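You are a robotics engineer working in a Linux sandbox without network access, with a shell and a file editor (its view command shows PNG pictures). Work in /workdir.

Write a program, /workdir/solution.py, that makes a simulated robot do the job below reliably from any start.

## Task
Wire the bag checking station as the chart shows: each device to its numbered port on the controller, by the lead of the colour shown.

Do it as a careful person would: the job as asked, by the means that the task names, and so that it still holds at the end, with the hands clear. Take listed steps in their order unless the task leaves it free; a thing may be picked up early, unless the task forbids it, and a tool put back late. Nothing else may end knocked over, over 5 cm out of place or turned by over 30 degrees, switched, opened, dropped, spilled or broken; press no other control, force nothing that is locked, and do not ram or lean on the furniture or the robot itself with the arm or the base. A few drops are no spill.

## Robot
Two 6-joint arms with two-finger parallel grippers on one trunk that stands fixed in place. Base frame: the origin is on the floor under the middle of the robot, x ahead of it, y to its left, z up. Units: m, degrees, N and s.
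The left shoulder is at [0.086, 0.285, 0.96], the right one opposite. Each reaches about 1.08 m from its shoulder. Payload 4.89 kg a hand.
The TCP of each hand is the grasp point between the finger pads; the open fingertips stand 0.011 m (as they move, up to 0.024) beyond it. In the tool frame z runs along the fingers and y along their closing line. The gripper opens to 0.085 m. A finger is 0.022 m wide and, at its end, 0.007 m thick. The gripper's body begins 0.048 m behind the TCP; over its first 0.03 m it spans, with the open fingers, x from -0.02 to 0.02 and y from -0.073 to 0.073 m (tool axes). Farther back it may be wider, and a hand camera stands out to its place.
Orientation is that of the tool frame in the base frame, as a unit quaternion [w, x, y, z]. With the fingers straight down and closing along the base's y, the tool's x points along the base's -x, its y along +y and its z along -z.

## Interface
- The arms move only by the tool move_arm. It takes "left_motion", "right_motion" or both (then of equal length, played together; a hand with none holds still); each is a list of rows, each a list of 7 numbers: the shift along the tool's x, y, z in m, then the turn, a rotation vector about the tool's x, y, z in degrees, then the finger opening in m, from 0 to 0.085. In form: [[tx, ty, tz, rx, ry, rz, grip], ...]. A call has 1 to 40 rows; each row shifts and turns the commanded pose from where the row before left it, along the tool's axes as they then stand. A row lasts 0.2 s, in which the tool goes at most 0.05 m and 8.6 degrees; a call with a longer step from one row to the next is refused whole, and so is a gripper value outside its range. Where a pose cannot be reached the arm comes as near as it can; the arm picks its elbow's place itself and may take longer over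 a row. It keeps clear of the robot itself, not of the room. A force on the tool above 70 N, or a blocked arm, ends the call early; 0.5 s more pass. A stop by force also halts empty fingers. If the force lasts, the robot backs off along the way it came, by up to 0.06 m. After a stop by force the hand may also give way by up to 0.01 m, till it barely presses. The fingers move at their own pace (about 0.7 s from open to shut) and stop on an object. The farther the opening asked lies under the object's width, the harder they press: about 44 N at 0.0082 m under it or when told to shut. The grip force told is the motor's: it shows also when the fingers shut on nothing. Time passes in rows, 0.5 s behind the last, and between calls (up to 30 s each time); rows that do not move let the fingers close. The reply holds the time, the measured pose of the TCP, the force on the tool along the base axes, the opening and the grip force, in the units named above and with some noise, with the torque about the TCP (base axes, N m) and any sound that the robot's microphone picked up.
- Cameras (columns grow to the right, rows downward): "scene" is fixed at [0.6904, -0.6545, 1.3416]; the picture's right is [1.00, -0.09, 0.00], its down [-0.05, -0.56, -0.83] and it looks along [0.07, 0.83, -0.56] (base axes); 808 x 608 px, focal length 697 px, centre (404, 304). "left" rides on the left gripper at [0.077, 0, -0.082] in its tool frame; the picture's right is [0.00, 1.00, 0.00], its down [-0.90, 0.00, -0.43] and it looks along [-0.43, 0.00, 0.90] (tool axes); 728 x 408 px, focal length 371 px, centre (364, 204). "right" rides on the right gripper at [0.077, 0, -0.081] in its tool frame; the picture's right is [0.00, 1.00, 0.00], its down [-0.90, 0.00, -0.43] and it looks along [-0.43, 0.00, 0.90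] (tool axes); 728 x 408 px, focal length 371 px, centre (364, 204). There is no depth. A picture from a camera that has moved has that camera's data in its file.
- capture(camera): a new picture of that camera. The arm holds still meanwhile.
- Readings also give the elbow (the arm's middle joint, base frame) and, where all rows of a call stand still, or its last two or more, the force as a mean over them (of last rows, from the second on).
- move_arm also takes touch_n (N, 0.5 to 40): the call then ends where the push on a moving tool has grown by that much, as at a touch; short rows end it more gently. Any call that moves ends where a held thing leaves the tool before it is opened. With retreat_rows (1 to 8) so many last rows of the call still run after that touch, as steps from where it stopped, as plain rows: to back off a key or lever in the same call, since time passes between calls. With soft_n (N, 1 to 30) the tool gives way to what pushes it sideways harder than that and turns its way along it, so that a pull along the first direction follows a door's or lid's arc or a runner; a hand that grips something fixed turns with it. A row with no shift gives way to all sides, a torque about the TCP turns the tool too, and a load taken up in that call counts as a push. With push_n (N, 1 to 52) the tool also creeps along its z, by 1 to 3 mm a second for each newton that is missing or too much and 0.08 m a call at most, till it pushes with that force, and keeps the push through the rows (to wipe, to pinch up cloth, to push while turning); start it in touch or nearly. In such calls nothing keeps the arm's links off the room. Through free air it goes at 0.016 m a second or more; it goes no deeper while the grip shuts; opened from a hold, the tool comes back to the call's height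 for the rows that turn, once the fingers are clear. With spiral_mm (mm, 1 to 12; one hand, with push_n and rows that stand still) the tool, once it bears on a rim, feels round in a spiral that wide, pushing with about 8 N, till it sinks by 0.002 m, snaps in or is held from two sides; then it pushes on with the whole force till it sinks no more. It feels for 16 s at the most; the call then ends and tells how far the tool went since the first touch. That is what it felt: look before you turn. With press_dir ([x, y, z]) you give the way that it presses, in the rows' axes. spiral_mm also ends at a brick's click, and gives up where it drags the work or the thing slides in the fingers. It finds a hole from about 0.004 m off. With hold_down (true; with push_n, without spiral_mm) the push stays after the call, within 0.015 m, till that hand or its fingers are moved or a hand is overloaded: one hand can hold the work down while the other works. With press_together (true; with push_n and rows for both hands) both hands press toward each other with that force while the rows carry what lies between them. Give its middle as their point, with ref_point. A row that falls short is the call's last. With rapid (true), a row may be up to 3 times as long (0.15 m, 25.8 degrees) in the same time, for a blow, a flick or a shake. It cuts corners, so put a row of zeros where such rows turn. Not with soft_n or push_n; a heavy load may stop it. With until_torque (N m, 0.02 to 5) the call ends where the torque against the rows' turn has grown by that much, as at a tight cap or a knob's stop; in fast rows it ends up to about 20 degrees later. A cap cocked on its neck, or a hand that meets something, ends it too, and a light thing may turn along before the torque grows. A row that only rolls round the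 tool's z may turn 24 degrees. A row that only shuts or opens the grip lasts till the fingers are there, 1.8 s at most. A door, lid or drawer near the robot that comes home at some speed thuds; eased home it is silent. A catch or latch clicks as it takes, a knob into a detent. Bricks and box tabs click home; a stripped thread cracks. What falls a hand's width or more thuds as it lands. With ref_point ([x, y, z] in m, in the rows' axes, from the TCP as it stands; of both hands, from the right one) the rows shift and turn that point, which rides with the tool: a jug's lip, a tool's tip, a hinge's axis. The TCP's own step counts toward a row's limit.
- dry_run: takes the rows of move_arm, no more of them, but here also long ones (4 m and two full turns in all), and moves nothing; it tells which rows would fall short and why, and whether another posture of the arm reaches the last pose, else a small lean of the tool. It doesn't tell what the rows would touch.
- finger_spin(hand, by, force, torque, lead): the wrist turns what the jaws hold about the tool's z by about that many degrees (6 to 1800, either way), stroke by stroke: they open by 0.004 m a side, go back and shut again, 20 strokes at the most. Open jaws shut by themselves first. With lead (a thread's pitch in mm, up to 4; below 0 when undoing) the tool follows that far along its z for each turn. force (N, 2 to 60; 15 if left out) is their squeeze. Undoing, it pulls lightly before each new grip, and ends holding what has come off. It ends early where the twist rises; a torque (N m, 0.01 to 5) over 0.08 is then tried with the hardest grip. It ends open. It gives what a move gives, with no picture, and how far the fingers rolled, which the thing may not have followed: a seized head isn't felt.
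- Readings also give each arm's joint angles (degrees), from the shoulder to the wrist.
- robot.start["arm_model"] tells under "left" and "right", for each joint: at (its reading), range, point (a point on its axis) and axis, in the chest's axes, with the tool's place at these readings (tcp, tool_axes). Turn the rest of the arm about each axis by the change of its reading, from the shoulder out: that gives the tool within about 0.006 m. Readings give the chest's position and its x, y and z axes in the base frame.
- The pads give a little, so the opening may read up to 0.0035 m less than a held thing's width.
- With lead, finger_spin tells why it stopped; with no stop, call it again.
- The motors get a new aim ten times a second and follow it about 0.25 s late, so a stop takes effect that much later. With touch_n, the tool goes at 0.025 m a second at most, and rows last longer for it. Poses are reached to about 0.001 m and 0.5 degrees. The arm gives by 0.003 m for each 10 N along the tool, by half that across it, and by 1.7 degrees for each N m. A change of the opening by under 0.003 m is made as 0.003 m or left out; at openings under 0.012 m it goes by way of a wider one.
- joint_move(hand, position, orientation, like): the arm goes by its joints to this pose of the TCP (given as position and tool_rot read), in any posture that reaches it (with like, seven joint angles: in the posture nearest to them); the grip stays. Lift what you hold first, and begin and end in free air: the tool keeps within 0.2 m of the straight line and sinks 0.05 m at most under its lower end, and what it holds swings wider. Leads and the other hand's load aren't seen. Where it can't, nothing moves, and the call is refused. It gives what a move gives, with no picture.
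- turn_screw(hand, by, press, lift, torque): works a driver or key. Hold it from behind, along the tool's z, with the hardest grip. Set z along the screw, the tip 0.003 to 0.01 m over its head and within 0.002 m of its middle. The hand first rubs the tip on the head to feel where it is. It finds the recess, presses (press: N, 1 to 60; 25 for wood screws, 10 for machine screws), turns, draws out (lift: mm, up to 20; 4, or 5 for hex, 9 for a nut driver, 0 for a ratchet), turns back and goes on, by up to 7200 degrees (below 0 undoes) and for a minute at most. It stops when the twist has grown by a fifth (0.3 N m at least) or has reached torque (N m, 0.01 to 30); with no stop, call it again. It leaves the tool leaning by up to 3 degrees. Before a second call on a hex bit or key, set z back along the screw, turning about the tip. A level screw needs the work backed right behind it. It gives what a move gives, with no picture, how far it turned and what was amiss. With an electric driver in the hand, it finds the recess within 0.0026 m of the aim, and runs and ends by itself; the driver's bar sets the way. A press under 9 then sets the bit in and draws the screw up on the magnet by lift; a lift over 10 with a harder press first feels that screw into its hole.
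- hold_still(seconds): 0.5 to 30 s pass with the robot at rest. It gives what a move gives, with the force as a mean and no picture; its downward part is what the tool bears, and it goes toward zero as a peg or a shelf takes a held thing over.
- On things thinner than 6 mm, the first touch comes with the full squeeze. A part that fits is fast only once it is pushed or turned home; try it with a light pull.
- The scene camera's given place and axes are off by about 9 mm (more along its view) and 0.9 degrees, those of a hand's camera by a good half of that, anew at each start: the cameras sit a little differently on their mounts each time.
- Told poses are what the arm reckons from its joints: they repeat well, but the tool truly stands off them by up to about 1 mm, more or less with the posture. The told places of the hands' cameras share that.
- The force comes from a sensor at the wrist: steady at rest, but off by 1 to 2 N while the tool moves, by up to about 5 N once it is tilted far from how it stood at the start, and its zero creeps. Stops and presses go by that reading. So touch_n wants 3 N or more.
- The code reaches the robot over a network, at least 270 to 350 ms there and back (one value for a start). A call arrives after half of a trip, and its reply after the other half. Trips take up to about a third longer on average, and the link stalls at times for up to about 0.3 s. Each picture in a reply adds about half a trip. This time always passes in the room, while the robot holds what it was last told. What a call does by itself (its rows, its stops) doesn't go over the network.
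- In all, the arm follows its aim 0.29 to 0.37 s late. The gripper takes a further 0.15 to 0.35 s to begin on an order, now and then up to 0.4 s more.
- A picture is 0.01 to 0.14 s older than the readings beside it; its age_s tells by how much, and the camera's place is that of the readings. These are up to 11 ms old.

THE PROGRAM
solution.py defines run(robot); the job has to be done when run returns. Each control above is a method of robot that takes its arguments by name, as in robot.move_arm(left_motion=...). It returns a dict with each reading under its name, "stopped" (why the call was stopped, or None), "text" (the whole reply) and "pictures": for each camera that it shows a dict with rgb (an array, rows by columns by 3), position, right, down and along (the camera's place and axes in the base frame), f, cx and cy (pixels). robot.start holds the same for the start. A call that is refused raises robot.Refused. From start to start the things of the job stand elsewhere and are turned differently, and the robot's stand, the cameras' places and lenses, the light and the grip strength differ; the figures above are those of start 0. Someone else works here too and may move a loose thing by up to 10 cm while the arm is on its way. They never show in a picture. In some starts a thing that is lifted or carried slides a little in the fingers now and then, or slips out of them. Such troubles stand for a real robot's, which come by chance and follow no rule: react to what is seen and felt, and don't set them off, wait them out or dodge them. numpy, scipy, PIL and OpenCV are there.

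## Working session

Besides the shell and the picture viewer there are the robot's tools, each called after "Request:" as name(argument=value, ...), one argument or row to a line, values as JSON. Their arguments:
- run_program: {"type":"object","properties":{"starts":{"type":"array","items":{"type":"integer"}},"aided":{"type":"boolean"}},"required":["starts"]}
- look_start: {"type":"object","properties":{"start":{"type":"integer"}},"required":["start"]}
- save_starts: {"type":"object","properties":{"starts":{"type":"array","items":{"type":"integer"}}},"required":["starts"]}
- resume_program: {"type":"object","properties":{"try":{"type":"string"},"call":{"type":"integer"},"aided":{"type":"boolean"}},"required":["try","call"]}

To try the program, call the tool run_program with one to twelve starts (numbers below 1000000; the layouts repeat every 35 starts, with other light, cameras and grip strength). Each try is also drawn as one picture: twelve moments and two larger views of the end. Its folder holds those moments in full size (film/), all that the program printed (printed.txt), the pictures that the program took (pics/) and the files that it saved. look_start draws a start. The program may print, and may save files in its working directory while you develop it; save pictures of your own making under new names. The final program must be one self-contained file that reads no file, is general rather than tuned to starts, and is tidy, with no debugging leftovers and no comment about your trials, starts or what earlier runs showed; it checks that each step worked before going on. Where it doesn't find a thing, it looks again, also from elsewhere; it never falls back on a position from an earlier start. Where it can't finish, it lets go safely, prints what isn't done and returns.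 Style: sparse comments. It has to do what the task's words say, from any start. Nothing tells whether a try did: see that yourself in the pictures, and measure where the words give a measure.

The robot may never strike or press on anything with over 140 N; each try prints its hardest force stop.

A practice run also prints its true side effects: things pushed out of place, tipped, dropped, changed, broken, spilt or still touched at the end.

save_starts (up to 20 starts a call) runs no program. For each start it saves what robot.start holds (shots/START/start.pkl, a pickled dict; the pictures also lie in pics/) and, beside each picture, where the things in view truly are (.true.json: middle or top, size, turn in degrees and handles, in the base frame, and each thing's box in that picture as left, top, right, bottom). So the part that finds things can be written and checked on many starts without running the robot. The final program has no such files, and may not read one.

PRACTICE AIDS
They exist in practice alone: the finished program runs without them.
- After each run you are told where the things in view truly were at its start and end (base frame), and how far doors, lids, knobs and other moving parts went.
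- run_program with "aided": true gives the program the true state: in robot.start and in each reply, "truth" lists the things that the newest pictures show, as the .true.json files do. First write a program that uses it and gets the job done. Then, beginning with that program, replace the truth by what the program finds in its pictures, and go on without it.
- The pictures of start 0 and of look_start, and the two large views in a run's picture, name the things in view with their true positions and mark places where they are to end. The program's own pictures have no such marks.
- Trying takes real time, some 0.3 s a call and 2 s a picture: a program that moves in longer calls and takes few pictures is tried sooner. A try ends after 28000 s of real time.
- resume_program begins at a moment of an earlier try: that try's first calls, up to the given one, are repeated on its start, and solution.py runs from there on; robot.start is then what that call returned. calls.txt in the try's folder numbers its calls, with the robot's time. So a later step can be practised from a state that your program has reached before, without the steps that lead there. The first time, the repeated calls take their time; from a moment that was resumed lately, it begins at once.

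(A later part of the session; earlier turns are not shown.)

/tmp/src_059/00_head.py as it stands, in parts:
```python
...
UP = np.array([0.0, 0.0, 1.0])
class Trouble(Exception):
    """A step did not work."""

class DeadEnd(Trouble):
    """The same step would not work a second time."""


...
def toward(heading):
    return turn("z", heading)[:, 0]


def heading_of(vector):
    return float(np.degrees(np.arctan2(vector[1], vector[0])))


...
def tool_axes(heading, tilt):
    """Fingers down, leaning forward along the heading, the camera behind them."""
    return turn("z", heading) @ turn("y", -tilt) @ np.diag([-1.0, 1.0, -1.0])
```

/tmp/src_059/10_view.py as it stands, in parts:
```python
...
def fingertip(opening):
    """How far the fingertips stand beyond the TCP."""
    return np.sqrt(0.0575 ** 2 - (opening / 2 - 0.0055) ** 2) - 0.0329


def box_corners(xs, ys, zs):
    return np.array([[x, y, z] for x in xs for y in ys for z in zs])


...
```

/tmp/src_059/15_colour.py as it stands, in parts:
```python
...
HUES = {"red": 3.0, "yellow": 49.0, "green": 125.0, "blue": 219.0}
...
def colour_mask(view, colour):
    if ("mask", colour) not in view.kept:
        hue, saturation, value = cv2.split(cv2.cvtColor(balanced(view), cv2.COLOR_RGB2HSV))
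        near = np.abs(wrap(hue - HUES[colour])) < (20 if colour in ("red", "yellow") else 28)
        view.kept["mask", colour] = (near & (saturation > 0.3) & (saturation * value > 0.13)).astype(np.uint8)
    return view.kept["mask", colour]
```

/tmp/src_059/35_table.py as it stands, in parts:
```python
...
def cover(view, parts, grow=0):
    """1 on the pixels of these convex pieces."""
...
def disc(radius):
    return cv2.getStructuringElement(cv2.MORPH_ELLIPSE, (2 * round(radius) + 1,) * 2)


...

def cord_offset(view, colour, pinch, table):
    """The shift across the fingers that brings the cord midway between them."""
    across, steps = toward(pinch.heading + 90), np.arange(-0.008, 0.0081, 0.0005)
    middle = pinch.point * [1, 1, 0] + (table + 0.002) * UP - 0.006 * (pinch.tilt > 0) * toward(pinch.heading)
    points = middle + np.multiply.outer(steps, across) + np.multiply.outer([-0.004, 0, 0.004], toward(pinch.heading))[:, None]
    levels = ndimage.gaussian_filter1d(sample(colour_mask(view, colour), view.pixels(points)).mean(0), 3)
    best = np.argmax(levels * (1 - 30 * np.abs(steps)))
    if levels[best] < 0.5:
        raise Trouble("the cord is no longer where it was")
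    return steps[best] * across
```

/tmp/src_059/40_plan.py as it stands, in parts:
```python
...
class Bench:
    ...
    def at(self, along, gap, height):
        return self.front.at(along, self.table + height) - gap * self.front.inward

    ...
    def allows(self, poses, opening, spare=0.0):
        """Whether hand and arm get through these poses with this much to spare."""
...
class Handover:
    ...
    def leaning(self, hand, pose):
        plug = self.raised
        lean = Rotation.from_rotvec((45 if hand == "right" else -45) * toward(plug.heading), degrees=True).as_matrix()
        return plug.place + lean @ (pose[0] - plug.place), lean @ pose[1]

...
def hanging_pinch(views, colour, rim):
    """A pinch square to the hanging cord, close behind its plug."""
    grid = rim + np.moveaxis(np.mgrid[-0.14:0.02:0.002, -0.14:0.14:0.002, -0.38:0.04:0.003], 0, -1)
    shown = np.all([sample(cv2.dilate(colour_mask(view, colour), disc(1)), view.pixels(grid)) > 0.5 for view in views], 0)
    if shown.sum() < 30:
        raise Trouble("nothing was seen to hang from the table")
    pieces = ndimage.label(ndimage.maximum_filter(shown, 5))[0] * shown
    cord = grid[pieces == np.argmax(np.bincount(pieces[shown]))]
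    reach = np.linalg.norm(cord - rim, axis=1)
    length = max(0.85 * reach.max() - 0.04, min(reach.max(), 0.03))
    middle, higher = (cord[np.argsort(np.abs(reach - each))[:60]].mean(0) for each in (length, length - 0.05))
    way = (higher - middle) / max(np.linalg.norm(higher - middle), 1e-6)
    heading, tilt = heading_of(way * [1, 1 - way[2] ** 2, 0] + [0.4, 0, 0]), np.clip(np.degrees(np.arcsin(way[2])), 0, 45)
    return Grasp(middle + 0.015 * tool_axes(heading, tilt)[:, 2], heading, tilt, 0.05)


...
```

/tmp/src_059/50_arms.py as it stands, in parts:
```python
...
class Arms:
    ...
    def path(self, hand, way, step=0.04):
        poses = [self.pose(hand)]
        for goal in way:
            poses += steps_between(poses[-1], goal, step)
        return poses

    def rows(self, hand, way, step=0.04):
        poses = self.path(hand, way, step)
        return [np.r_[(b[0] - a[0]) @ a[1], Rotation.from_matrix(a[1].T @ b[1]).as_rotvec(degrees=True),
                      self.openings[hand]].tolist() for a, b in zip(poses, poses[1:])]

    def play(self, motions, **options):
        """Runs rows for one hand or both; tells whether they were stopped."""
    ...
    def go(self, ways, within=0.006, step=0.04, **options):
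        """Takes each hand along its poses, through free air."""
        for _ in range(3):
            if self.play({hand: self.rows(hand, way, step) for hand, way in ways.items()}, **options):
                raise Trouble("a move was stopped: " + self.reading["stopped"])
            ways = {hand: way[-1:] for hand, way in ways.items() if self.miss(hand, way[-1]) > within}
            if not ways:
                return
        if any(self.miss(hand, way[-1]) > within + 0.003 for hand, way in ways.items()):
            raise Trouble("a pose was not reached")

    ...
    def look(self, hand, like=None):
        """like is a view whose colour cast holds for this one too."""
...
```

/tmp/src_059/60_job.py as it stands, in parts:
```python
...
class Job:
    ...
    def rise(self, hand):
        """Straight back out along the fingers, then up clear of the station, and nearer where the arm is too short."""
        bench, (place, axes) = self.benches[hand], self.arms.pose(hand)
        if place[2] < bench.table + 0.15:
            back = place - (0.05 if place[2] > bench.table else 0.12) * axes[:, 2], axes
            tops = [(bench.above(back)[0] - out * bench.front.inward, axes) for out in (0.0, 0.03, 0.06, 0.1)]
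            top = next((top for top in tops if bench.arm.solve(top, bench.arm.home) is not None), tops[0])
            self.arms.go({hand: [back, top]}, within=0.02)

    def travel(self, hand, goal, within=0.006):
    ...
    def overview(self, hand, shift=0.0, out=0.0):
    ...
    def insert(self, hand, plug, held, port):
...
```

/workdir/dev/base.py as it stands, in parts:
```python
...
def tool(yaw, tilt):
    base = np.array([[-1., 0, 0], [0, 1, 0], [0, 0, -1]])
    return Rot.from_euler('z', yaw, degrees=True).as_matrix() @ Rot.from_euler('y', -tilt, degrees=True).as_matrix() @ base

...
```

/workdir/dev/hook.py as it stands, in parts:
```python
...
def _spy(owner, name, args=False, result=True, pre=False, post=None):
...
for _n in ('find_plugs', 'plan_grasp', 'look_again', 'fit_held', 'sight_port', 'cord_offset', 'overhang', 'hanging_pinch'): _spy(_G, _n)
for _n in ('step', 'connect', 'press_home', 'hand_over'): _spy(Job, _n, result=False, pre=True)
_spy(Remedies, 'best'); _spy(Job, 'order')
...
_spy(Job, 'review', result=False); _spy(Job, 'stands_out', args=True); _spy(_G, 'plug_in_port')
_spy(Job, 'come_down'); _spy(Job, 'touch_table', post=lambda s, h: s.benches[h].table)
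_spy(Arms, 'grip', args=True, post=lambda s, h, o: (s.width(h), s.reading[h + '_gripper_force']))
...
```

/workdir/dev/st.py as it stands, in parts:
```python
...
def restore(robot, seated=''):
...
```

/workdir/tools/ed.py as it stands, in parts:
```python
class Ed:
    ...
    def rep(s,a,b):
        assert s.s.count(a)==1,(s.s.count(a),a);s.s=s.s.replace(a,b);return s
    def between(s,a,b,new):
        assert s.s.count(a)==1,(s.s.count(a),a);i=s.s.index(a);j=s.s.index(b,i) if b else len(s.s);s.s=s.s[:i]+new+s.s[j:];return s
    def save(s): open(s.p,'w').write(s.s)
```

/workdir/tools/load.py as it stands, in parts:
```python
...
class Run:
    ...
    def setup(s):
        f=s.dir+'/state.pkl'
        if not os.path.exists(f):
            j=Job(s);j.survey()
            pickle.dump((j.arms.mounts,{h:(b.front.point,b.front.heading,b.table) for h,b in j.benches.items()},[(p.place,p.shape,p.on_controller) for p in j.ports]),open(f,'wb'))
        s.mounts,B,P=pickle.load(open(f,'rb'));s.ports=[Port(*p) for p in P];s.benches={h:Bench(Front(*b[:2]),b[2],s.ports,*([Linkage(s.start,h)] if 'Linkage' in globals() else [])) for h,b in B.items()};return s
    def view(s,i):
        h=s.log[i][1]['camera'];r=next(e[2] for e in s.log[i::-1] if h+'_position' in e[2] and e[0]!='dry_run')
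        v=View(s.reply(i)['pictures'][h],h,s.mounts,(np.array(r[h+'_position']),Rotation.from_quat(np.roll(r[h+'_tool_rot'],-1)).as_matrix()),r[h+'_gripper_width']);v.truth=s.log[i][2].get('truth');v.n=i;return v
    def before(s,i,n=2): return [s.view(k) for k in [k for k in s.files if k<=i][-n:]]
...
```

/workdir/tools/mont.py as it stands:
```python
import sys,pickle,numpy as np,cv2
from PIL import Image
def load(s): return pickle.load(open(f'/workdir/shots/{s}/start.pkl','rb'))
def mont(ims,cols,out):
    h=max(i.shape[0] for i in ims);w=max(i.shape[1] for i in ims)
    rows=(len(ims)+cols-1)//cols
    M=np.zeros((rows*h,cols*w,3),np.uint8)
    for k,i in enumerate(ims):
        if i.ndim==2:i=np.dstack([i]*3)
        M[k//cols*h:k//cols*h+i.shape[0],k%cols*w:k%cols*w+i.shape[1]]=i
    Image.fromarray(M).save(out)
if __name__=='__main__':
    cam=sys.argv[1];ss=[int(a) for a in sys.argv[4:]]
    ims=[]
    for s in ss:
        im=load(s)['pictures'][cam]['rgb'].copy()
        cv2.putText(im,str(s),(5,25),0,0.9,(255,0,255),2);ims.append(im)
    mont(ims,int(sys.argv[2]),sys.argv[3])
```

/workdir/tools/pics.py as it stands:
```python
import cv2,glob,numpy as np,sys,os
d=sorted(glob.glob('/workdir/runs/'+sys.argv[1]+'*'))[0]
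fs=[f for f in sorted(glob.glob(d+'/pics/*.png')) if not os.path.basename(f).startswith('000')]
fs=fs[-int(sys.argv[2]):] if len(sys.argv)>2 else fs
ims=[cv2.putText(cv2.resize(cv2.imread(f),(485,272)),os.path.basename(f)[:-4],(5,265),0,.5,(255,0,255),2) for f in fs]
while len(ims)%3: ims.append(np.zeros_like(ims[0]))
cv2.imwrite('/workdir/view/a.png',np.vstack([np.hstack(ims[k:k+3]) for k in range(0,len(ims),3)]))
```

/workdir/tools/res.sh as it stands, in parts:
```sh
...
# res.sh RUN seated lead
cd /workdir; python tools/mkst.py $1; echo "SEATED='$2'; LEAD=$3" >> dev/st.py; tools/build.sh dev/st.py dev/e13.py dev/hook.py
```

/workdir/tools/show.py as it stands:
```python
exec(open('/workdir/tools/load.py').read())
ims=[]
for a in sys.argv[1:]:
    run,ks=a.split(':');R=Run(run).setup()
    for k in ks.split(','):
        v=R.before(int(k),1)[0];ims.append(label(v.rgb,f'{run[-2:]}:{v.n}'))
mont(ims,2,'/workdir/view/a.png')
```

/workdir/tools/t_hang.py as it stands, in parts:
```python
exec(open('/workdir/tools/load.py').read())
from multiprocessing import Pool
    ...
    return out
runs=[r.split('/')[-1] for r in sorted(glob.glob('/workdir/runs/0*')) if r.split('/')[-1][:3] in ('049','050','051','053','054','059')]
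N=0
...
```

View /workdir/view/a.png

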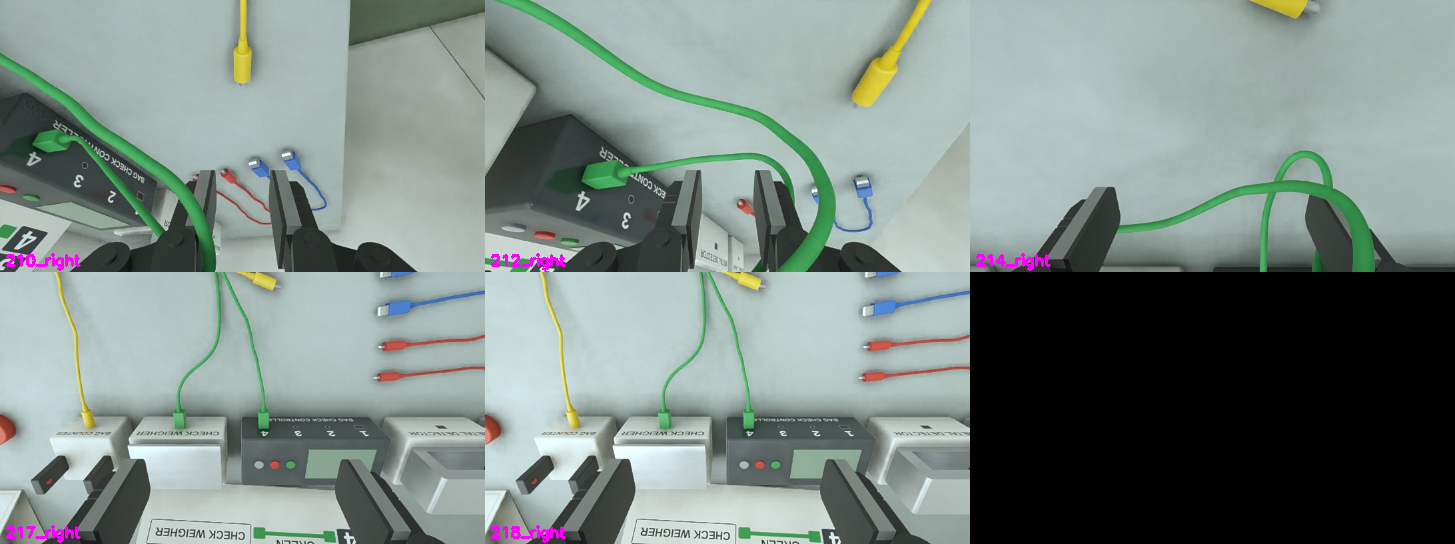

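Request:
resume_program(
  try="059_start341",
  call=176,
)

```text
start 341: the program ran to its end; ended at 431 s after 21 calls; force stops 0; side effects: none; picture: runs/062_start341/film.png
truly, at the start (base frame, m): blue lead middle [0.665, 0.343, 0.743]; blue plug middle [0.665, 0.206, 0.747], turned -170.0 degrees; blue plug middle [0.713, 0.214, 0.747], turned -170.0 degrees; yellow lead middle [0.712, -0.125, 0.743]; yellow plug middle [0.662, 0.032, 0.747], turned 9.0 degrees; yellow plug middle [0.709, 0.04, 0.747], turned 9.0 degrees; red lead middle [0.774, 0.39, 0.743]; red plug middle [0.764, 0.225, 0.747], turned -175.0 degrees; red plug middle [0.812, 0.229, 0.747], turned -175.0 degrees; green lead middle [0.818, -0.014, 0.743]; green plug middle [0.764, 0.112, 0.747], turned 13.0 degrees; green plug middle [0.811, 0.123, 0.747], turned 13.0 degrees
truly, at the end (base frame, m): blue lead middle [0.665, 0.343, 0.743]; blue plug middle [0.665, 0.206, 0.747], turned -170.0 degrees; blue plug middle [0.713, 0.214, 0.747], turned -170.0 degrees; yellow lead middle [0.665, -0.182, 0.749]; yellow plug middle [0.68, 0.029, 0.747], turned -19.0 degrees; yellow plug middle [0.87, -0.235, 0.778], turned -90.0 degrees; red lead middle [0.774, 0.39, 0.743]; red plug middle [0.764, 0.225, 0.747], turned -175.0 degrees; red plug middle [0.812, 0.229, 0.747], turned -175.0 degrees; green lead middle [0.76, 0.006, 0.749]; green plug middle [0.723, -0.12, 0.75], turned -6.0 degrees; green plug middle [0.725, -0.073, 0.747], turned 32.0 degrees; wiring chart middle [1.132, 0.03, 0.873], turned -95.0 degrees
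low 0 False [0.766 0.024 0.83 ] [-0.4 -0.6 -0.5] 389.6 None 14
low 0 False [0.765 0.026 0.809] [0.1 1.6 0. ] 391.9 None 0
away 0 False [0.765 0.025 1.04 ] [ 0.2  1.5 -0.8] 402.6 None 177
low 45 False [0.765 0.025 0.83 ] [0.  1.7 0.7] 406.0 None 388
low 45 False [0.766 0.026 0.81 ] [-1.3 -2.7 -0.7] 408.9 None 420
away 45 False [ 0.766 -0.025  1.039] [-0.8 -3.1 -2. ] 420.4 None 658
low -45 False [0.765 0.026 0.829] [-1.5 -3.  -0.8] 423.7 None 0
low -45 False [0.764 0.024 0.811] [0.5 3.1 2.1] 428.0 None 0
away -45 False [0.763 0.025 0.813] [0.7 2.9 1.7] 429.7 None 0
```

```bash
cd /workdir && python tools/pics.py 062 12
```

```text
(no output)
```

View /workdir/view/a.png

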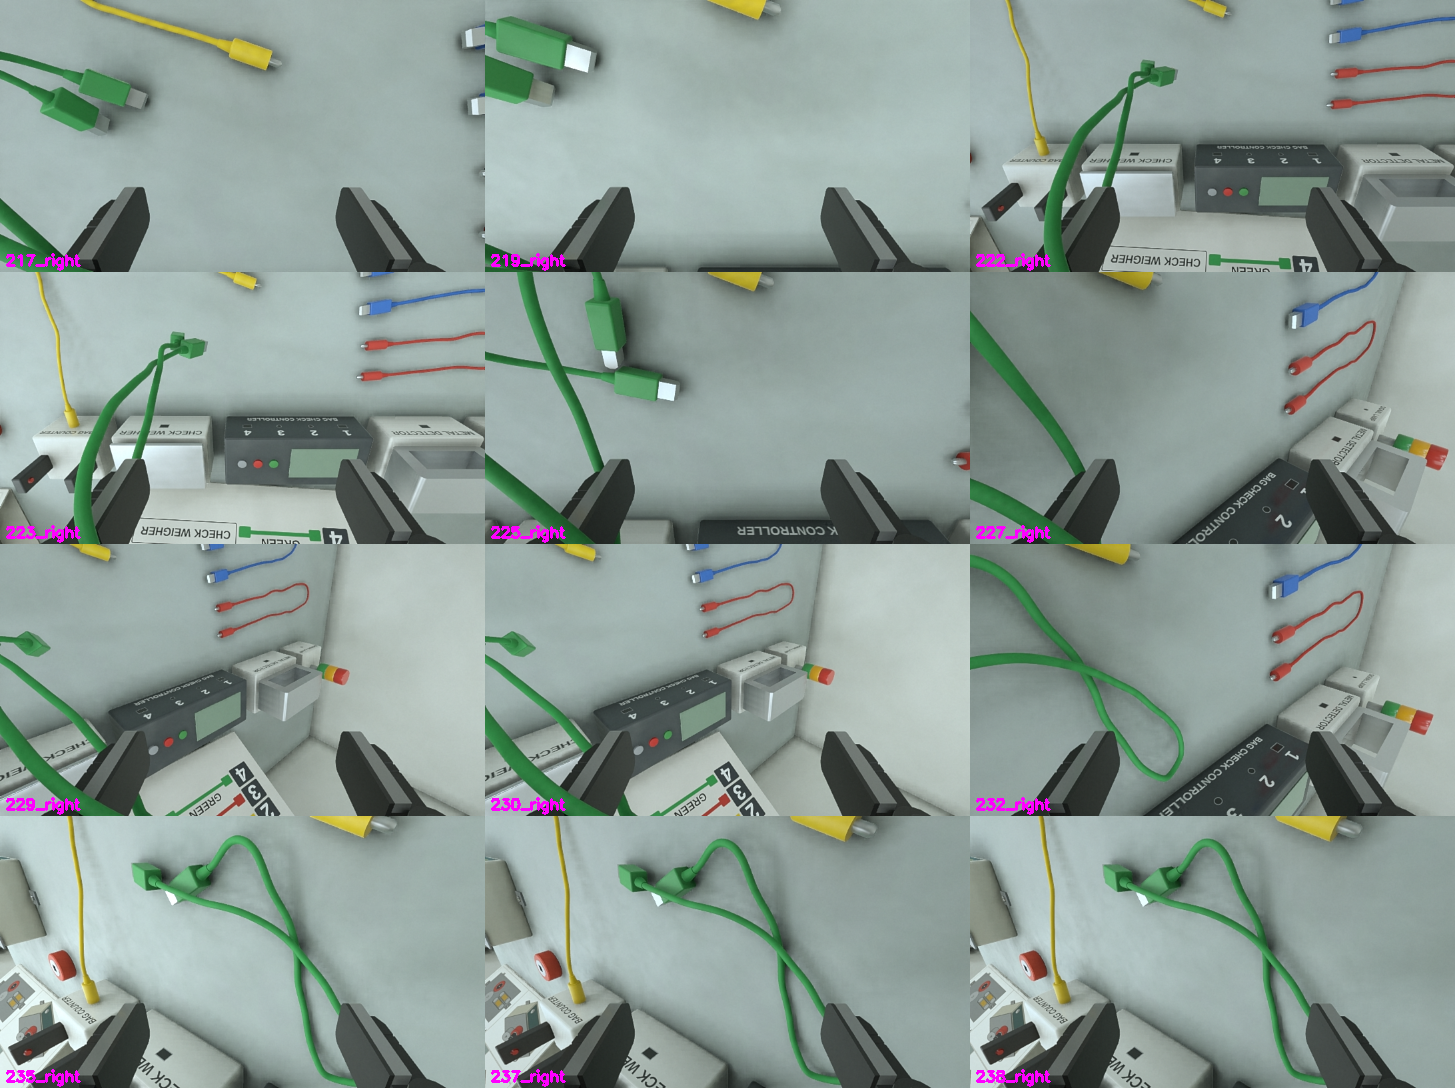

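```bash
cd /workdir && cat tools/ed.py && python - <<'E'
import sys; sys.path.insert(0,'tools')
from ed import Ed
Ed('src/00_head.py').rep('''class DeadEnd(Trouble):
''','''class Stopped(Trouble):
    """The hand met something on its way."""


class DeadEnd(Trouble):
''').save()
Ed('src/50_arms.py').rep('raise Trouble("a move was stopped: "','raise Stopped("a move was stopped: "').save()
Ed('src/40_plan.py').rep('raise Trouble("nothing was seen to hang','raise DeadEnd("nothing was seen to hang').rep('''        plug = self.raised
        lean = Rotation.from_rotvec((45 if hand == "right" else -45) * toward(plug.heading), degrees=True).as_matrix()
''','''        plug = self.raised
        lean = roll(plug.heading, 45 if hand == "right" else -45)
''').save()
Ed('src/00_head.py').rep('''def heading_of(vector):''','''def roll(heading, degrees):
    return Rotation.from_rotvec(degrees * toward(heading), degrees=True).as_matrix()


def heading_of(vector):''').save()
Ed('src/35_table.py').rep('''def cord_offset(view''','''def snared(view):
    """Whether a cord hangs on one of the hand's own fingers."""
    (place, axes), half, tip = view.tool, view.opening / 2, fingertip(view.opening)
    core = box_corners((-0.006, 0.006), (half + 0.002, half + 0.005), (tip - 0.006, tip - 0.042))
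    fingers = cover(view, [place + core * [1, side, 1] @ axes.T for side in (1, -1)])
    return any((colour_mask(view, colour) & fingers).sum() > 70 for colour in HUES)


def cord_offset(view''').save()
Ed('src/60_job.py').rep('''            self.arms.go({hand: [back, top]}, within=0.02)
''','''            if not self.comes_free(hand, [back, top]):
                self.shed(hand)

    def comes_free(self, hand, way):
        """Draws the hand away gently; tells whether it is rid of every cord."""
        try:
            self.arms.go({hand: way}, within=0.02, touch_n=8)
        except Stopped:
            return False
        return not snared(self.arms.look(hand))

    def shed(self, hand):
        """Gives slack to a cord that is caught on the fingers, opens them and draws them out, each time at another slant."""
        bench = self.benches[hand]
        along = bench.front.along(self.arms.pose(hand)[0])
        for gap, lean in product((0.12, 0.16), (0, 35, -35)):
            low, axes = bench.at(along, gap, 0.07), roll(bench.front.heading, lean) @ tool_axes(bench.front.heading, 0)
            way = [(low - 0.06 * axes[:, 2] + up * UP, axes) for up in (0.0, 0.13)]
            slack = [(low + 0.02 * UP, self.arms.pose(hand)[1]), (low, axes)]
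            if bench.allows(self.arms.path(hand, slack + way)[1:], 0.085, 0.002):
                for pose, opening in zip(slack, (self.arms.openings[hand], 0.085)):
                    self.arms.openings[hand] = opening
                    self.arms.play({hand: self.arms.rows(hand, [pose])}, touch_n=8)
                if self.comes_free(hand, way):
                    return
        raise Trouble("a cord is caught on the hand")
''').save()
Ed('dev/hook.py').rep("for _n in ('step', 'connect', 'press_home', 'hand_over')","for _n in ('step', 'connect', 'press_home', 'hand_over', 'shed')").rep("_spy(Job, 'come_down');","_spy(Job, 'come_down'); _spy(Job, 'comes_free');").save()
E
sed -i 's/feel\\|come_down  /comes_free  -> True\\|feel\\|come_down  /' tools/br.sh; cat tools/br.sh
cat > dev/e23.py <<'E'

def run(robot):
    job = restore(robot, SEATED)
    pickle.dump((job.arms.mounts, {h: (b.front.point, b.front.heading, b.table) for h, b in job.benches.items()}, [(p.place, p.shape, p.on_controller) for p in job.ports]), open('state.pkl', 'wb'))
    try:
        job.rise('right') if job.arms.pose('right')[0][2] < 0.89 else job.shed('right')
    except Trouble as t: print(t)
    job.overview('right')
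E
echo "SEATED='567'" >> dev/st.py; tools/build.sh dev/st.py dev/e23.py dev/hook.py
```

```text
class Ed:
    def __init__(s,p): s.p='/workdir/'+p;s.s=open(s.p).read()
    def rep(s,a,b):
        assert s.s.count(a)==1,(s.s.count(a),a);s.s=s.s.replace(a,b);return s
    def between(s,a,b,new):
        assert s.s.count(a)==1,(s.s.count(a),a);i=s.s.index(a);j=s.s.index(b,i) if b else len(s.s);s.s=s.s[:i]+new+s.s[j:];return s
    def save(s): open(s.p,'w').write(s.s)
#!/bin/bash
# br.sh RUN pattern : brief trace
grep -v "comes_free  -> True\|feel\|come_down  \|sight_port\|play 36\|plug_in_port\|cord_off\|stands_out\|grip" runs/$1/trace.txt | cut -c1-140 | sed -n "${2:-1,\$}p"
2025 solution.py
```

Request:
resume_program(
  try="059_start341",
  call=170,
)

```text
start 341: the program ran to its end; ended at 409 s after 11 calls; force stops 0; side effects: none; picture: runs/063_start341/film.png
truly, at the start (base frame, m): blue lead middle [0.665, 0.343, 0.743]; blue plug middle [0.665, 0.206, 0.747], turned -170.0 degrees; blue plug middle [0.713, 0.214, 0.747], turned -170.0 degrees; yellow lead middle [0.712, -0.125, 0.743]; yellow plug middle [0.662, 0.032, 0.747], turned 9.0 degrees; yellow plug middle [0.709, 0.04, 0.747], turned 9.0 degrees; red lead middle [0.774, 0.39, 0.743]; red plug middle [0.764, 0.225, 0.747], turned -175.0 degrees; red plug middle [0.812, 0.229, 0.747], turned -175.0 degrees; green lead middle [0.818, -0.014, 0.743]; green plug middle [0.764, 0.112, 0.747], turned 13.0 degrees; green plug middle [0.811, 0.123, 0.747], turned 13.0 degrees
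truly, at the end (base frame, m): blue lead middle [0.665, 0.343, 0.743]; blue plug middle [0.665, 0.206, 0.747], turned -170.0 degrees; blue plug middle [0.713, 0.214, 0.747], turned -170.0 degrees; yellow lead middle [0.665, -0.182, 0.749]; yellow plug middle [0.68, 0.029, 0.747], turned -19.0 degrees; yellow plug middle [0.87, -0.235, 0.778], turned -90.0 degrees; red lead middle [0.774, 0.39, 0.743]; red plug middle [0.764, 0.225, 0.747], turned -175.0 degrees; red plug middle [0.812, 0.229, 0.747], turned -175.0 degrees; green lead middle [0.754, -0.02, 0.766]; green plug middle [0.872, -0.095, 0.778], turned -91.0 degrees; green plug middle [0.871, 0.034, 0.778], turned 93.0 degrees; wiring chart middle [1.132, 0.03, 0.873], turned -95.0 degrees
```

Request:
resume_program(
  try="059_start341",
  call=176,
)

```text
start 341: the program ran to its end; ended at 451 s after 18 calls; force stops 0; side effects: none; picture: runs/064_start341/film.png
truly, at the start (base frame, m): blue lead middle [0.665, 0.343, 0.743]; blue plug middle [0.665, 0.206, 0.747], turned -170.0 degrees; blue plug middle [0.713, 0.214, 0.747], turned -170.0 degrees; yellow lead middle [0.712, -0.125, 0.743]; yellow plug middle [0.662, 0.032, 0.747], turned 9.0 degrees; yellow plug middle [0.709, 0.04, 0.747], turned 9.0 degrees; red lead middle [0.774, 0.39, 0.743]; red plug middle [0.764, 0.225, 0.747], turned -175.0 degrees; red plug middle [0.812, 0.229, 0.747], turned -175.0 degrees; green lead middle [0.818, -0.014, 0.743]; green plug middle [0.764, 0.112, 0.747], turned 13.0 degrees; green plug middle [0.811, 0.123, 0.747], turned 13.0 degrees
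truly, at the end (base frame, m): blue lead middle [0.665, 0.343, 0.743]; blue plug middle [0.665, 0.206, 0.747], turned -170.0 degrees; blue plug middle [0.713, 0.214, 0.747], turned -170.0 degrees; yellow lead middle [0.665, -0.182, 0.749]; yellow plug middle [0.68, 0.03, 0.747], turned -18.0 degrees; yellow plug middle [0.87, -0.235, 0.778], turned -90.0 degrees; red lead middle [0.774, 0.39, 0.743]; red plug middle [0.764, 0.225, 0.747], turned -175.0 degrees; red plug middle [0.812, 0.229, 0.747], turned -175.0 degrees; green lead middle [0.635, 0.033, 0.747]; green plug middle [0.724, -0.061, 0.75], turned 56.0 degrees; green plug middle [0.732, -0.042, 0.747], turned 72.0 degrees; wiring chart middle [1.132, 0.03, 0.873], turned -95.0 degrees
```

Request:
resume_program(
  try="059_start341",
  call=172,
)

```text
start 341: the program ran to its end; ended at 458 s after 19 calls; force stops 0; side effects: check green lead is still touched; picture: runs/065_start341/film.png
truly, at the start (base frame, m): blue lead middle [0.665, 0.343, 0.743]; blue plug middle [0.665, 0.206, 0.747], turned -170.0 degrees; blue plug middle [0.713, 0.214, 0.747], turned -170.0 degrees; yellow lead middle [0.712, -0.125, 0.743]; yellow plug middle [0.662, 0.032, 0.747], turned 9.0 degrees; yellow plug middle [0.709, 0.04, 0.747], turned 9.0 degrees; red lead middle [0.774, 0.39, 0.743]; red plug middle [0.764, 0.225, 0.747], turned -175.0 degrees; red plug middle [0.812, 0.229, 0.747], turned -175.0 degrees; green lead middle [0.818, -0.014, 0.743]; green plug middle [0.764, 0.112, 0.747], turned 13.0 degrees; green plug middle [0.811, 0.123, 0.747], turned 13.0 degrees
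truly, at the end (base frame, m): blue lead middle [0.665, 0.343, 0.743]; blue plug middle [0.665, 0.206, 0.747], turned -170.0 degrees; blue plug middle [0.713, 0.214, 0.747], turned -170.0 degrees; yellow lead middle [0.665, -0.182, 0.749]; yellow plug middle [0.68, 0.029, 0.747], turned -19.0 degrees; yellow plug middle [0.87, -0.235, 0.778], turned -90.0 degrees; red lead middle [0.774, 0.39, 0.743]; red plug middle [0.764, 0.225, 0.747], turned -175.0 degrees; red plug middle [0.812, 0.229, 0.747], turned -175.0 degrees; green lead middle [0.739, -0.023, 0.868]; green plug middle [0.736, -0.057, 0.756], turned -93.0 degrees; green plug middle [0.771, -0.03, 0.76], turned 15.0 degrees; wiring chart middle [1.132, 0.03, 0.873], turned -95.0 degrees
```

```bash
cd /workdir && for r in 063 064 065; do cat runs/${r}_start341/trace.txt | cut -c1-170; echo; done; python tools/pics.py 065 9; python - <<'E'
import pickle,numpy as np
L=pickle.load(open('/workdir/runs/065_start341/log.pkl','rb'))
for i in range(len(L)):
    n,kw,r=L[i]
    if n!='capture': print(i,n,{k:(len(v) if isinstance(v,list) else v) for k,v in kw.items()},r.get('t'),r.get('right_position'),r.get('right_wrist_force'),r.get('right_gripper_width'),r.get('heard'),(r.get('stopped') or '')[:40])
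E
```

```text
  1   play 8 [ 6.714e-01 -6.000e-04  8.828e-01] [4.1, 0.8, -4.1] None nd): the force on the tool changed by as much as was asked; the 
  1   comes_free  -> False 
  1 SHED right
  5   comes_free  -> True 
 11 END t None cpu 0.5

  0 SHED right
  4   comes_free  -> False 
  8   comes_free  -> False 
 12   comes_free  -> True 
 18 END t None cpu 0.7

  0 SHED right
  3   play 8 [0.7671 0.0147 0.9689] [1.1, 0.0, -3.3] pop nd): the force on the tool changed by as much as was asked; the 
  3   comes_free  -> False 
  6   play 8 [ 0.7665 -0.02    0.9857] [0.9, -2.6, -5.9] None nd): the force on the tool changed by as much as was asked; the 
  6   comes_free  -> False 
  9   play 8 [0.7257 0.0151 0.9634] [-0.3, 1.2, 0.4] pop nd): the force on the tool changed by as much as was asked; the 
  9   comes_free  -> False 
 13   comes_free  -> True 
 19 END t None cpu 0.6

0 start {} 382.6 [0.7332, 0.0153, 0.9286] [13.0, 2.4, -19.1] 0.0825 None 
1 move_arm {'right_motion': 3, 'touch_n': 8} 387.8 [0.7634, 0.0125, 0.8392] [-0.4, 1.9, 0.7] 0.0851 None 
2 move_arm {'right_motion': 2, 'touch_n': 8} 389.9 [0.7651, 0.0157, 0.8096] [-0.6, 1.1, 0.9] 0.0851 None 
3 move_arm {'right_motion': 6, 'touch_n': 8} 397.8 [0.7671, 0.0147, 0.9689] [1.1, 0.0, -3.3] 0.0847 pop stopped in row 6 (right hand): the force
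4 move_arm {'right_motion': 4, 'touch_n': 8} 404.4 [0.7653, 0.0147, 0.8315] [-0.8, 0.9, 0.7] 0.0851 None 
5 move_arm {'right_motion': 5, 'touch_n': 8} 406.4 [0.7644, 0.015, 0.8087] [-1.3, -0.6, -0.1] 0.0851 None 
6 move_arm {'right_motion': 6, 'touch_n': 8} 415.3 [0.7665, -0.02, 0.9857] [0.9, -2.6, -5.9] 0.0851 None stopped in row 6 (right hand): the force
7 move_arm {'right_motion': 5, 'touch_n': 8} 422.9 [0.7226, 0.015, 0.8311] [-0.2, -2.5, -0.2] 0.0851 None 
8 move_arm {'right_motion': 5, 'touch_n': 8} 424.8 [0.726, 0.0155, 0.8101] [-0.6, 1.2, 0.1] 0.0851 None 
9 move_arm {'right_motion': 6, 'touch_n': 8} 432.4 [0.7257, 0.0151, 0.9634] [-0.3, 1.2, 0.4] 0.0851 pop stopped in row 6 (right hand): the force
10 move_arm {'right_motion': 4, 'touch_n': 8} 438.8 [0.7246, 0.0152, 0.8297] [-0.1, 0.8, 0.2] 0.0851 None 
11 move_arm {'right_motion': 5, 'touch_n': 8} 440.9 [0.7253, 0.0151, 0.8095] [-0.8, -1.3, -1.1] 0.0851 None 
12 move_arm {'right_motion': 6, 'touch_n': 8} 449.4 [0.7256, -0.0197, 0.9887] [-0.1, -2.2, -1.7] 0.0851 None 
14 move_arm {'right_motion': 5} 452.0 [0.7357, 0.0151, 0.9304] [-0.6, 1.6, 1.2] 0.0851 None 
16 move_arm {'right_motion': 5} 454.5 [0.7249, -0.084, 1.0684] [-0.5, 1.2, -0.6] 0.0851 None 
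18 move_arm {'right_motion': 5} 457.0 [0.735, 0.0268, 0.9407] [0.3, -1.5, -0.8] 0.0851 None 
```

View /workdir/view/a.png

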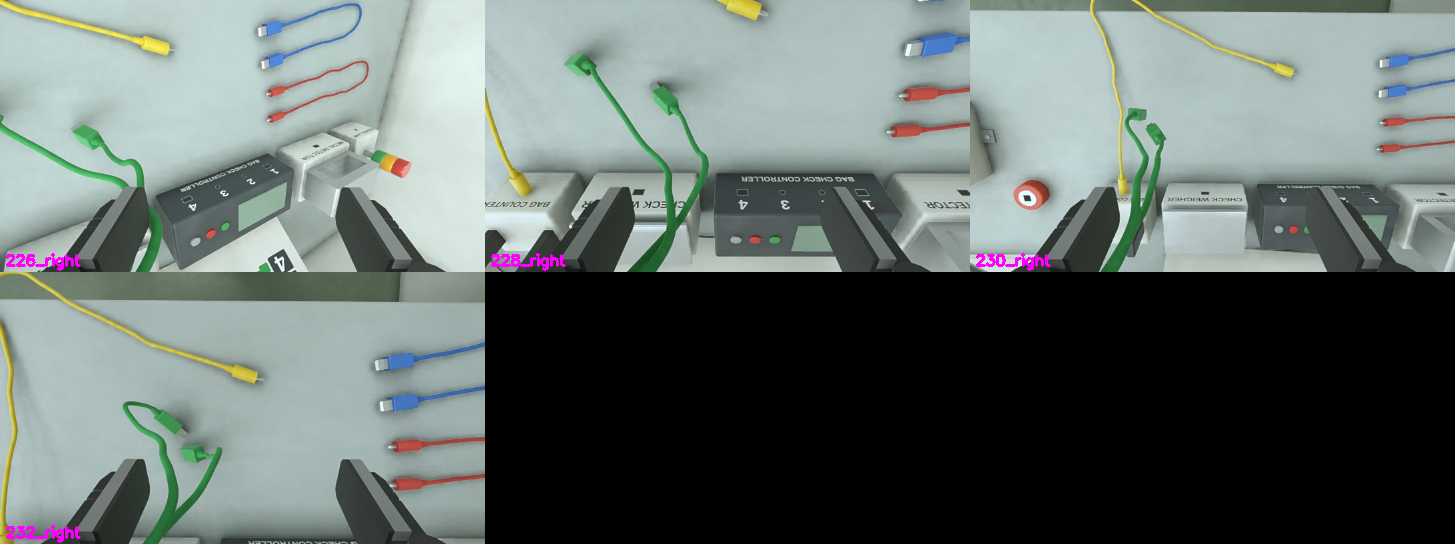

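```bash
cd /workdir && cat > tools/t_hang2.py <<'E'
exec(open('/workdir/tools/load.py').read())
from multiprocessing import Pool
def feat(view):
    out=[]
    for r in (3,4,5):
        best=0
        for c in HUES:
            thick=cv2.morphologyEx(colour_mask(view,c),cv2.MORPH_OPEN,disc(r))
            _,_,boxes,_=cv2.connectedComponentsWithStats(thick)
            for x,y,w,h,a in boxes[1:]:
                if y+h>=len(thick)-1: best=max(best,int(h))
        out.append(best)
    return out
def work(run):
    out=[]
    try:
        R=Run(run).setup()
        for i,(n,kw,r) in enumerate(R.log):
            if n=='capture' and (i>43 or run[:3]>'060'):
                v=R.before(i,1)[0]
                if v.tool[0][2]>0.74+0.14: out.append((run,i,round(v.opening,3),float(round(v.tool[0][2]-.74,2)),feat(v),snared(v)))
    except Exception as e: print(run,repr(e))
    return out
runs=[r.split('/')[-1] for r in sorted(glob.glob('/workdir/runs/0*')) if r.split('/')[-1][:3] in sys.argv[1:]]
N=0
with Pool(4) as p:
    for out in p.imap(work,runs):
        N+=len(out)
        for o in out:
            if o[4][1]>75 or o[5]: print(o,flush=True)
print(N)
E
timeout 560 python tools/t_hang2.py 049 050 051 053 054 059 063 064 065| tail -50
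```

```text
('050_start247', 84, 0.085, 0.2, [400, 84, 30], False)
('053_start315', 101, 0.085, 0.2, [187, 85, 75], False)
('054_start296', 193, 0.085, 0.2, [83, 80, 34], False)
('054_start296', 277, 0.085, 0.19, [287, 287, 285], False)
('059_start341', 163, 0.085, 0.2, [178, 177, 174], False)
('059_start341', 173, 0.083, 0.19, [151, 132, 126], True)
('059_start341', 175, 0.085, 0.34, [253, 186, 154], True)
('059_start341', 177, 0.085, 0.2, [336, 208, 207], True)
('064_start341', 4, 0.085, 0.26, [305, 264, 249], True)
('064_start341', 8, 0.085, 0.25, [299, 298, 298], True)
('065_start341', 13, 0.085, 0.25, [96, 93, 91], False)
('065_start341', 15, 0.085, 0.19, [327, 176, 112], False)
('065_start341', 17, 0.085, 0.33, [186, 172, 144], False)
('065_start341', 19, 0.085, 0.2, [331, 170, 146], False)
1930
```

```bash
cd /workdir && sed -i 's/thick=cv2.morphologyEx(colour_mask(view,c),cv2.MORPH_OPEN,disc(r))/thick=cv2.morphologyEx(colour_mask(view,c),cv2.MORPH_OPEN,disc(r),borderValue=0)/; s/if y+h>=len(thick)-1:/if y+h>=len(thick)-8 and abs(x+w\/2-364)<260:/; s/o\[4\]\[1\]>75/o[4][1]>60/' tools/t_hang2.py && timeout 560 python tools/t_hang2.py 030 035 036 037 038 041 049 050 051 053 054 059 063 064 065| tail -50
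```

```text
('030_start172', 248, 0.085, 0.15, [300, 201, 55], False)
('030_start172', 273, 0.085, 0.15, [301, 202, 82], False)
('030_start172', 299, 0.085, 0.15, [299, 201, 62], False)
('030_start172', 324, 0.085, 0.15, [301, 203, 64], False)
('030_start172', 350, 0.085, 0.15, [302, 204, 79], False)
('050_start274', 391, 0.085, 0.2, [67, 64, 60], False)
('050_start274', 431, 0.085, 0.2, [73, 73, 62], False)
('054_start296', 277, 0.085, 0.19, [287, 287, 285], False)
('059_start341', 173, 0.083, 0.19, [151, 132, 126], True)
('059_start341', 175, 0.085, 0.34, [253, 186, 154], True)
('059_start341', 177, 0.085, 0.2, [219, 208, 207], True)
('064_start341', 4, 0.085, 0.26, [305, 264, 249], True)
('064_start341', 8, 0.085, 0.25, [83, 81, 80], True)
('065_start341', 13, 0.085, 0.25, [96, 93, 91], False)
('065_start341', 15, 0.085, 0.19, [327, 176, 112], False)
('065_start341', 17, 0.085, 0.33, [186, 172, 144], False)
('065_start341', 19, 0.085, 0.2, [209, 170, 146], False)
038_start209 AssertionError((34, 'capture', 'move_arm'))
038_start212 AssertionError((34, 'capture', 'move_arm'))
038_start201 AssertionError((34, 'capture', 'move_arm'))
4058
```

```bash
cd /workdir && python tools/show.py 054_start296:275,277,279,281 030_start172:248 050_start274:431; awk '$1>=262 && $1<=295' runs/054_start296/trace.txt | cut -c1-150
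```

```text
263   find_plugs  -> g(0.8276,0.0370,0.7478 h24 p5 r-6 f0.66) 
263   plan_grasp  -> G(0.826,0.036 h24 t20 w0.032 c0) 
263 CONNECT green right g(0.8276,0.0370,0.7478 h24 p5 r-6 f0.66) P(-0.0947,0.7788)
265   look_again  -> g(0.8281,0.0379,0.7476 h25 p-1 r0 f0.89) 
265   plan_grasp  -> G(0.826,0.037 h25 t20 w0.032 c0) 
267   feel  -> True [0.8195 0.0342 0.7666] F[-0.6, 0.3, 1.9]
267   come_down  -> True 
269   grip right 0.0000 -> None (0.016, 24.7)
271   !! fit_held the plug does not sit well in the fingers
273   feel  -> False [ 0.7759 -0.0949  0.7698] F[-0.7, 1.2, 1.5]
274   grip right 0.0280 -> None (0.0279, 0.0)
275 STEP green
281   find_plugs  -> g(0.6592,0.0180,0.7516 h-158 p4 r17 f0.86) 
281   plan_grasp  -> None 
281   plan_grasp  -> G(0.661,0.019 h-158 t20 w0.032 c0) 
281 CONNECT green left g(0.6592,0.0180,0.7516 h-158 p4 r17 f0.86) P(-0.0947,0.7788)
284   look_again  -> g(0.6600,0.0180,0.7494 h-158 p-3 r24 f0.94) 
284   plan_grasp  -> G(0.662,0.019 h-158 t20 w0.032 c0) 
286   feel  -> False [0.6677 0.021  0.7649] F[-1.3, 0.7, 1.4]
286   come_down  -> False 
287   grip left 0.0000 -> None (0.0208, 25.3)
287   !! pick the plug does not lie flat
288   grip left 0.0328 -> None (0.0332, 0.1)
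289 STEP green
```

View /workdir/view/a.png

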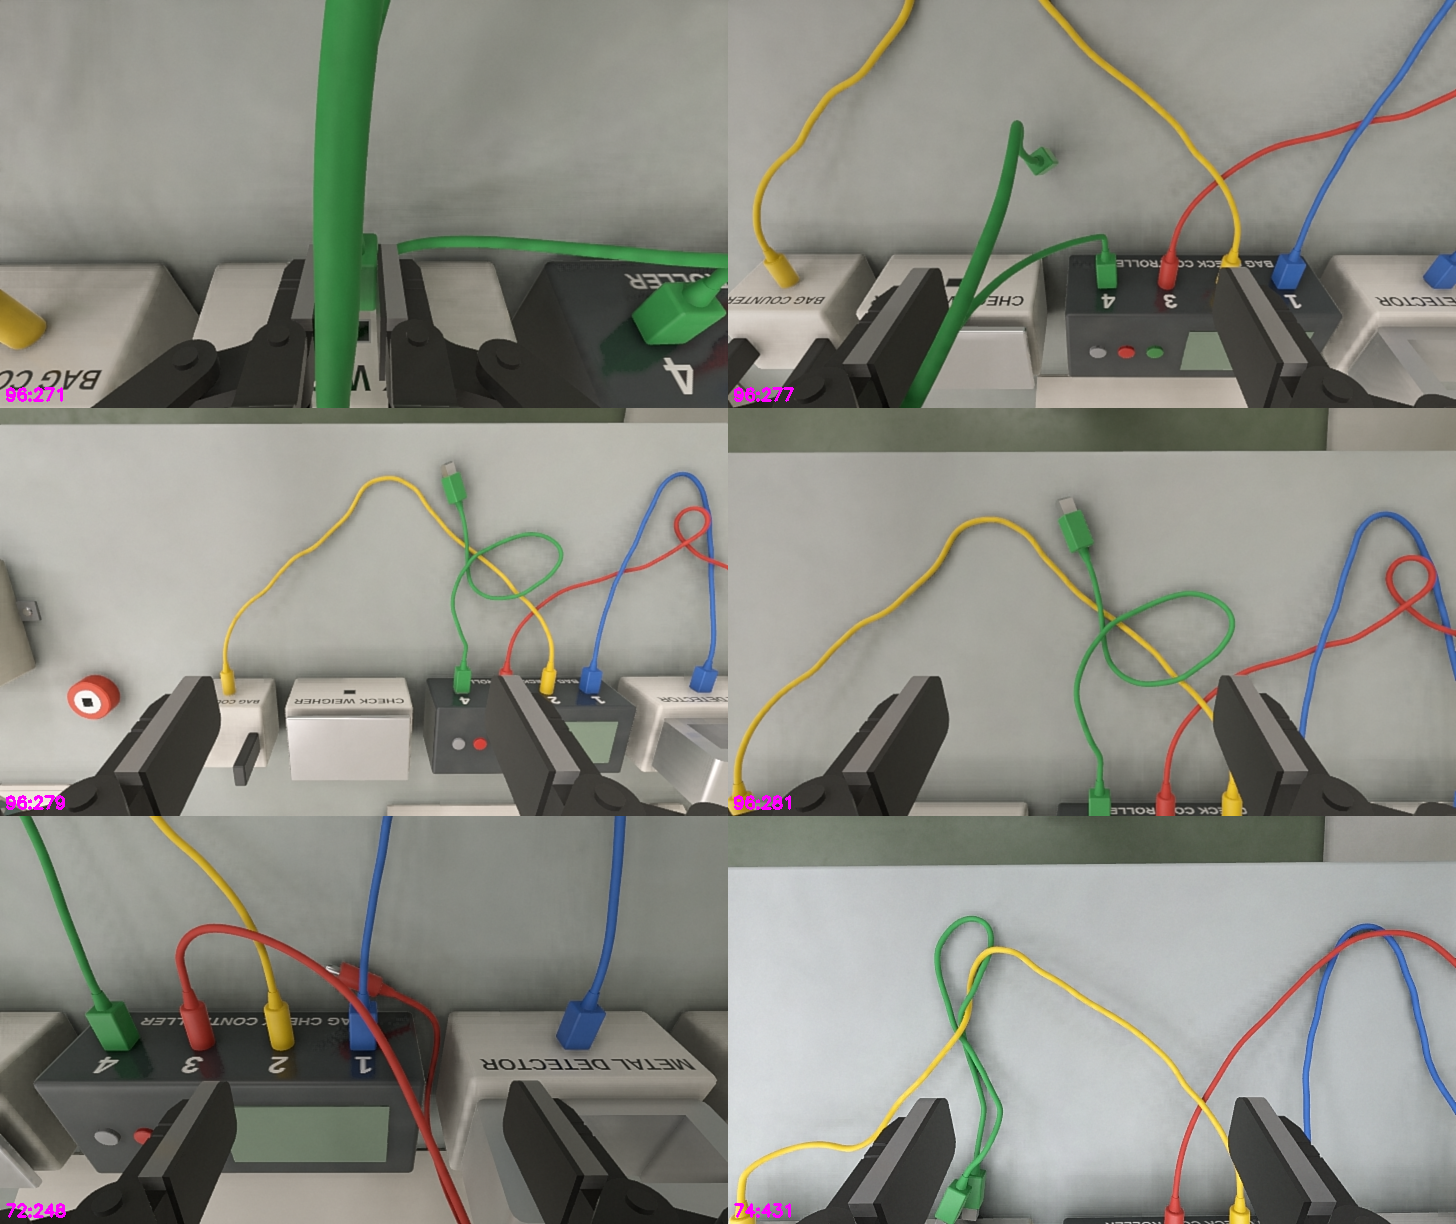

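```bash
cd /workdir && python - <<'E'
import sys; sys.path.insert(0,'tools')
from ed import Ed
Ed('src/35_table.py').between('def snared(view):','def cord_offset','''def snared(view):
    """Whether a cord hangs on the raised hand: it then shows as a thick streak from the fingers' roots."""
    rows, columns = view.grey.shape
    for colour in HUES:
        thick = cv2.morphologyEx(colour_mask(view, colour), cv2.MORPH_OPEN, disc(5), borderValue=0)
        for left, top, width, height, area in cv2.connectedComponentsWithStats(thick)[2][1:]:
            if top + height > rows - 9 and abs((left + width / 2) / columns - 0.5) < 0.37 and height > 75 and area < 0.35 * height ** 2:
                return True
    return False


''').save()
e=Ed('src/60_job.py').rep("self.arms.go({hand: way}, within=0.02, touch_n=8)","self.arms.go({hand: way}, within=0.02, touch_n=5.5)").save()
E
cat > tools/t_hang3.py <<'E'
exec(open('/workdir/tools/load.py').read())
class V:
    def __init__(s,f): s.rgb=np.array(Image.open(f).convert('RGB'));s.grey=s.rgb[...,0];s.kept={}
for r in sys.argv[1:]:
    for f in sorted(glob.glob(f'/workdir/runs/{r}*/pics/*right.png')):
        if os.path.basename(f)[:3]!='000': print(r,os.path.basename(f)[:3],snared(V(f)),end='; ')
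    print()
E
python tools/t_hang3.py 060 061 062 063 064 065; tools/build.sh dev/st.py dev/e23.py dev/hook.py
```

```text
060 209 True; 
061 210 True; 061 212 True; 061 214 True; 061 217 False; 061 218 False; 
062 217 False; 062 219 False; 062 222 True; 062 223 True; 062 225 False; 062 227 False; 062 229 False; 062 230 False; 062 232 False; 062 235 False; 062 237 False; 062 238 False; 
063 214 False; 063 216 False; 063 218 False; 063 220 False; 
064 220 True; 064 225 True; 064 230 False; 064 232 False; 064 234 False; 064 236 False; 
065 226 True; 065 228 True; 065 230 True; 065 232 True; 
2028 solution.py
```

Request:
resume_program(
  try="059_start341",
  call=172,
)

```text
start 341: the program ran to its end; ended at 453 s after 18 calls; force stops 0; side effects: none; picture: runs/066_start341/film.png
truly, at the start (base frame, m): blue lead middle [0.665, 0.343, 0.743]; blue plug middle [0.665, 0.206, 0.747], turned -170.0 degrees; blue plug middle [0.713, 0.214, 0.747], turned -170.0 degrees; yellow lead middle [0.712, -0.125, 0.743]; yellow plug middle [0.662, 0.032, 0.747], turned 9.0 degrees; yellow plug middle [0.709, 0.04, 0.747], turned 9.0 degrees; red lead middle [0.774, 0.39, 0.743]; red plug middle [0.764, 0.225, 0.747], turned -175.0 degrees; red plug middle [0.812, 0.229, 0.747], turned -175.0 degrees; green lead middle [0.818, -0.014, 0.743]; green plug middle [0.764, 0.112, 0.747], turned 13.0 degrees; green plug middle [0.811, 0.123, 0.747], turned 13.0 degrees
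truly, at the end (base frame, m): blue lead middle [0.665, 0.343, 0.743]; blue plug middle [0.665, 0.206, 0.747], turned -170.0 degrees; blue plug middle [0.713, 0.214, 0.747], turned -170.0 degrees; yellow lead middle [0.665, -0.182, 0.749]; yellow plug middle [0.68, 0.029, 0.747], turned -19.0 degrees; yellow plug middle [0.87, -0.235, 0.778], turned -90.0 degrees; red lead middle [0.774, 0.39, 0.743]; red plug middle [0.764, 0.225, 0.747], turned -175.0 degrees; red plug middle [0.812, 0.229, 0.747], turned -175.0 degrees; green lead middle [0.742, -0.014, 0.763]; green plug middle [0.598, -0.06, 0.75], turned 126.0 degrees; green plug middle [0.752, -0.136, 0.749], turned -26.0 degrees; wiring chart middle [1.132, 0.03, 0.873], turned -95.0 degrees
a cord is caught on the hand
```

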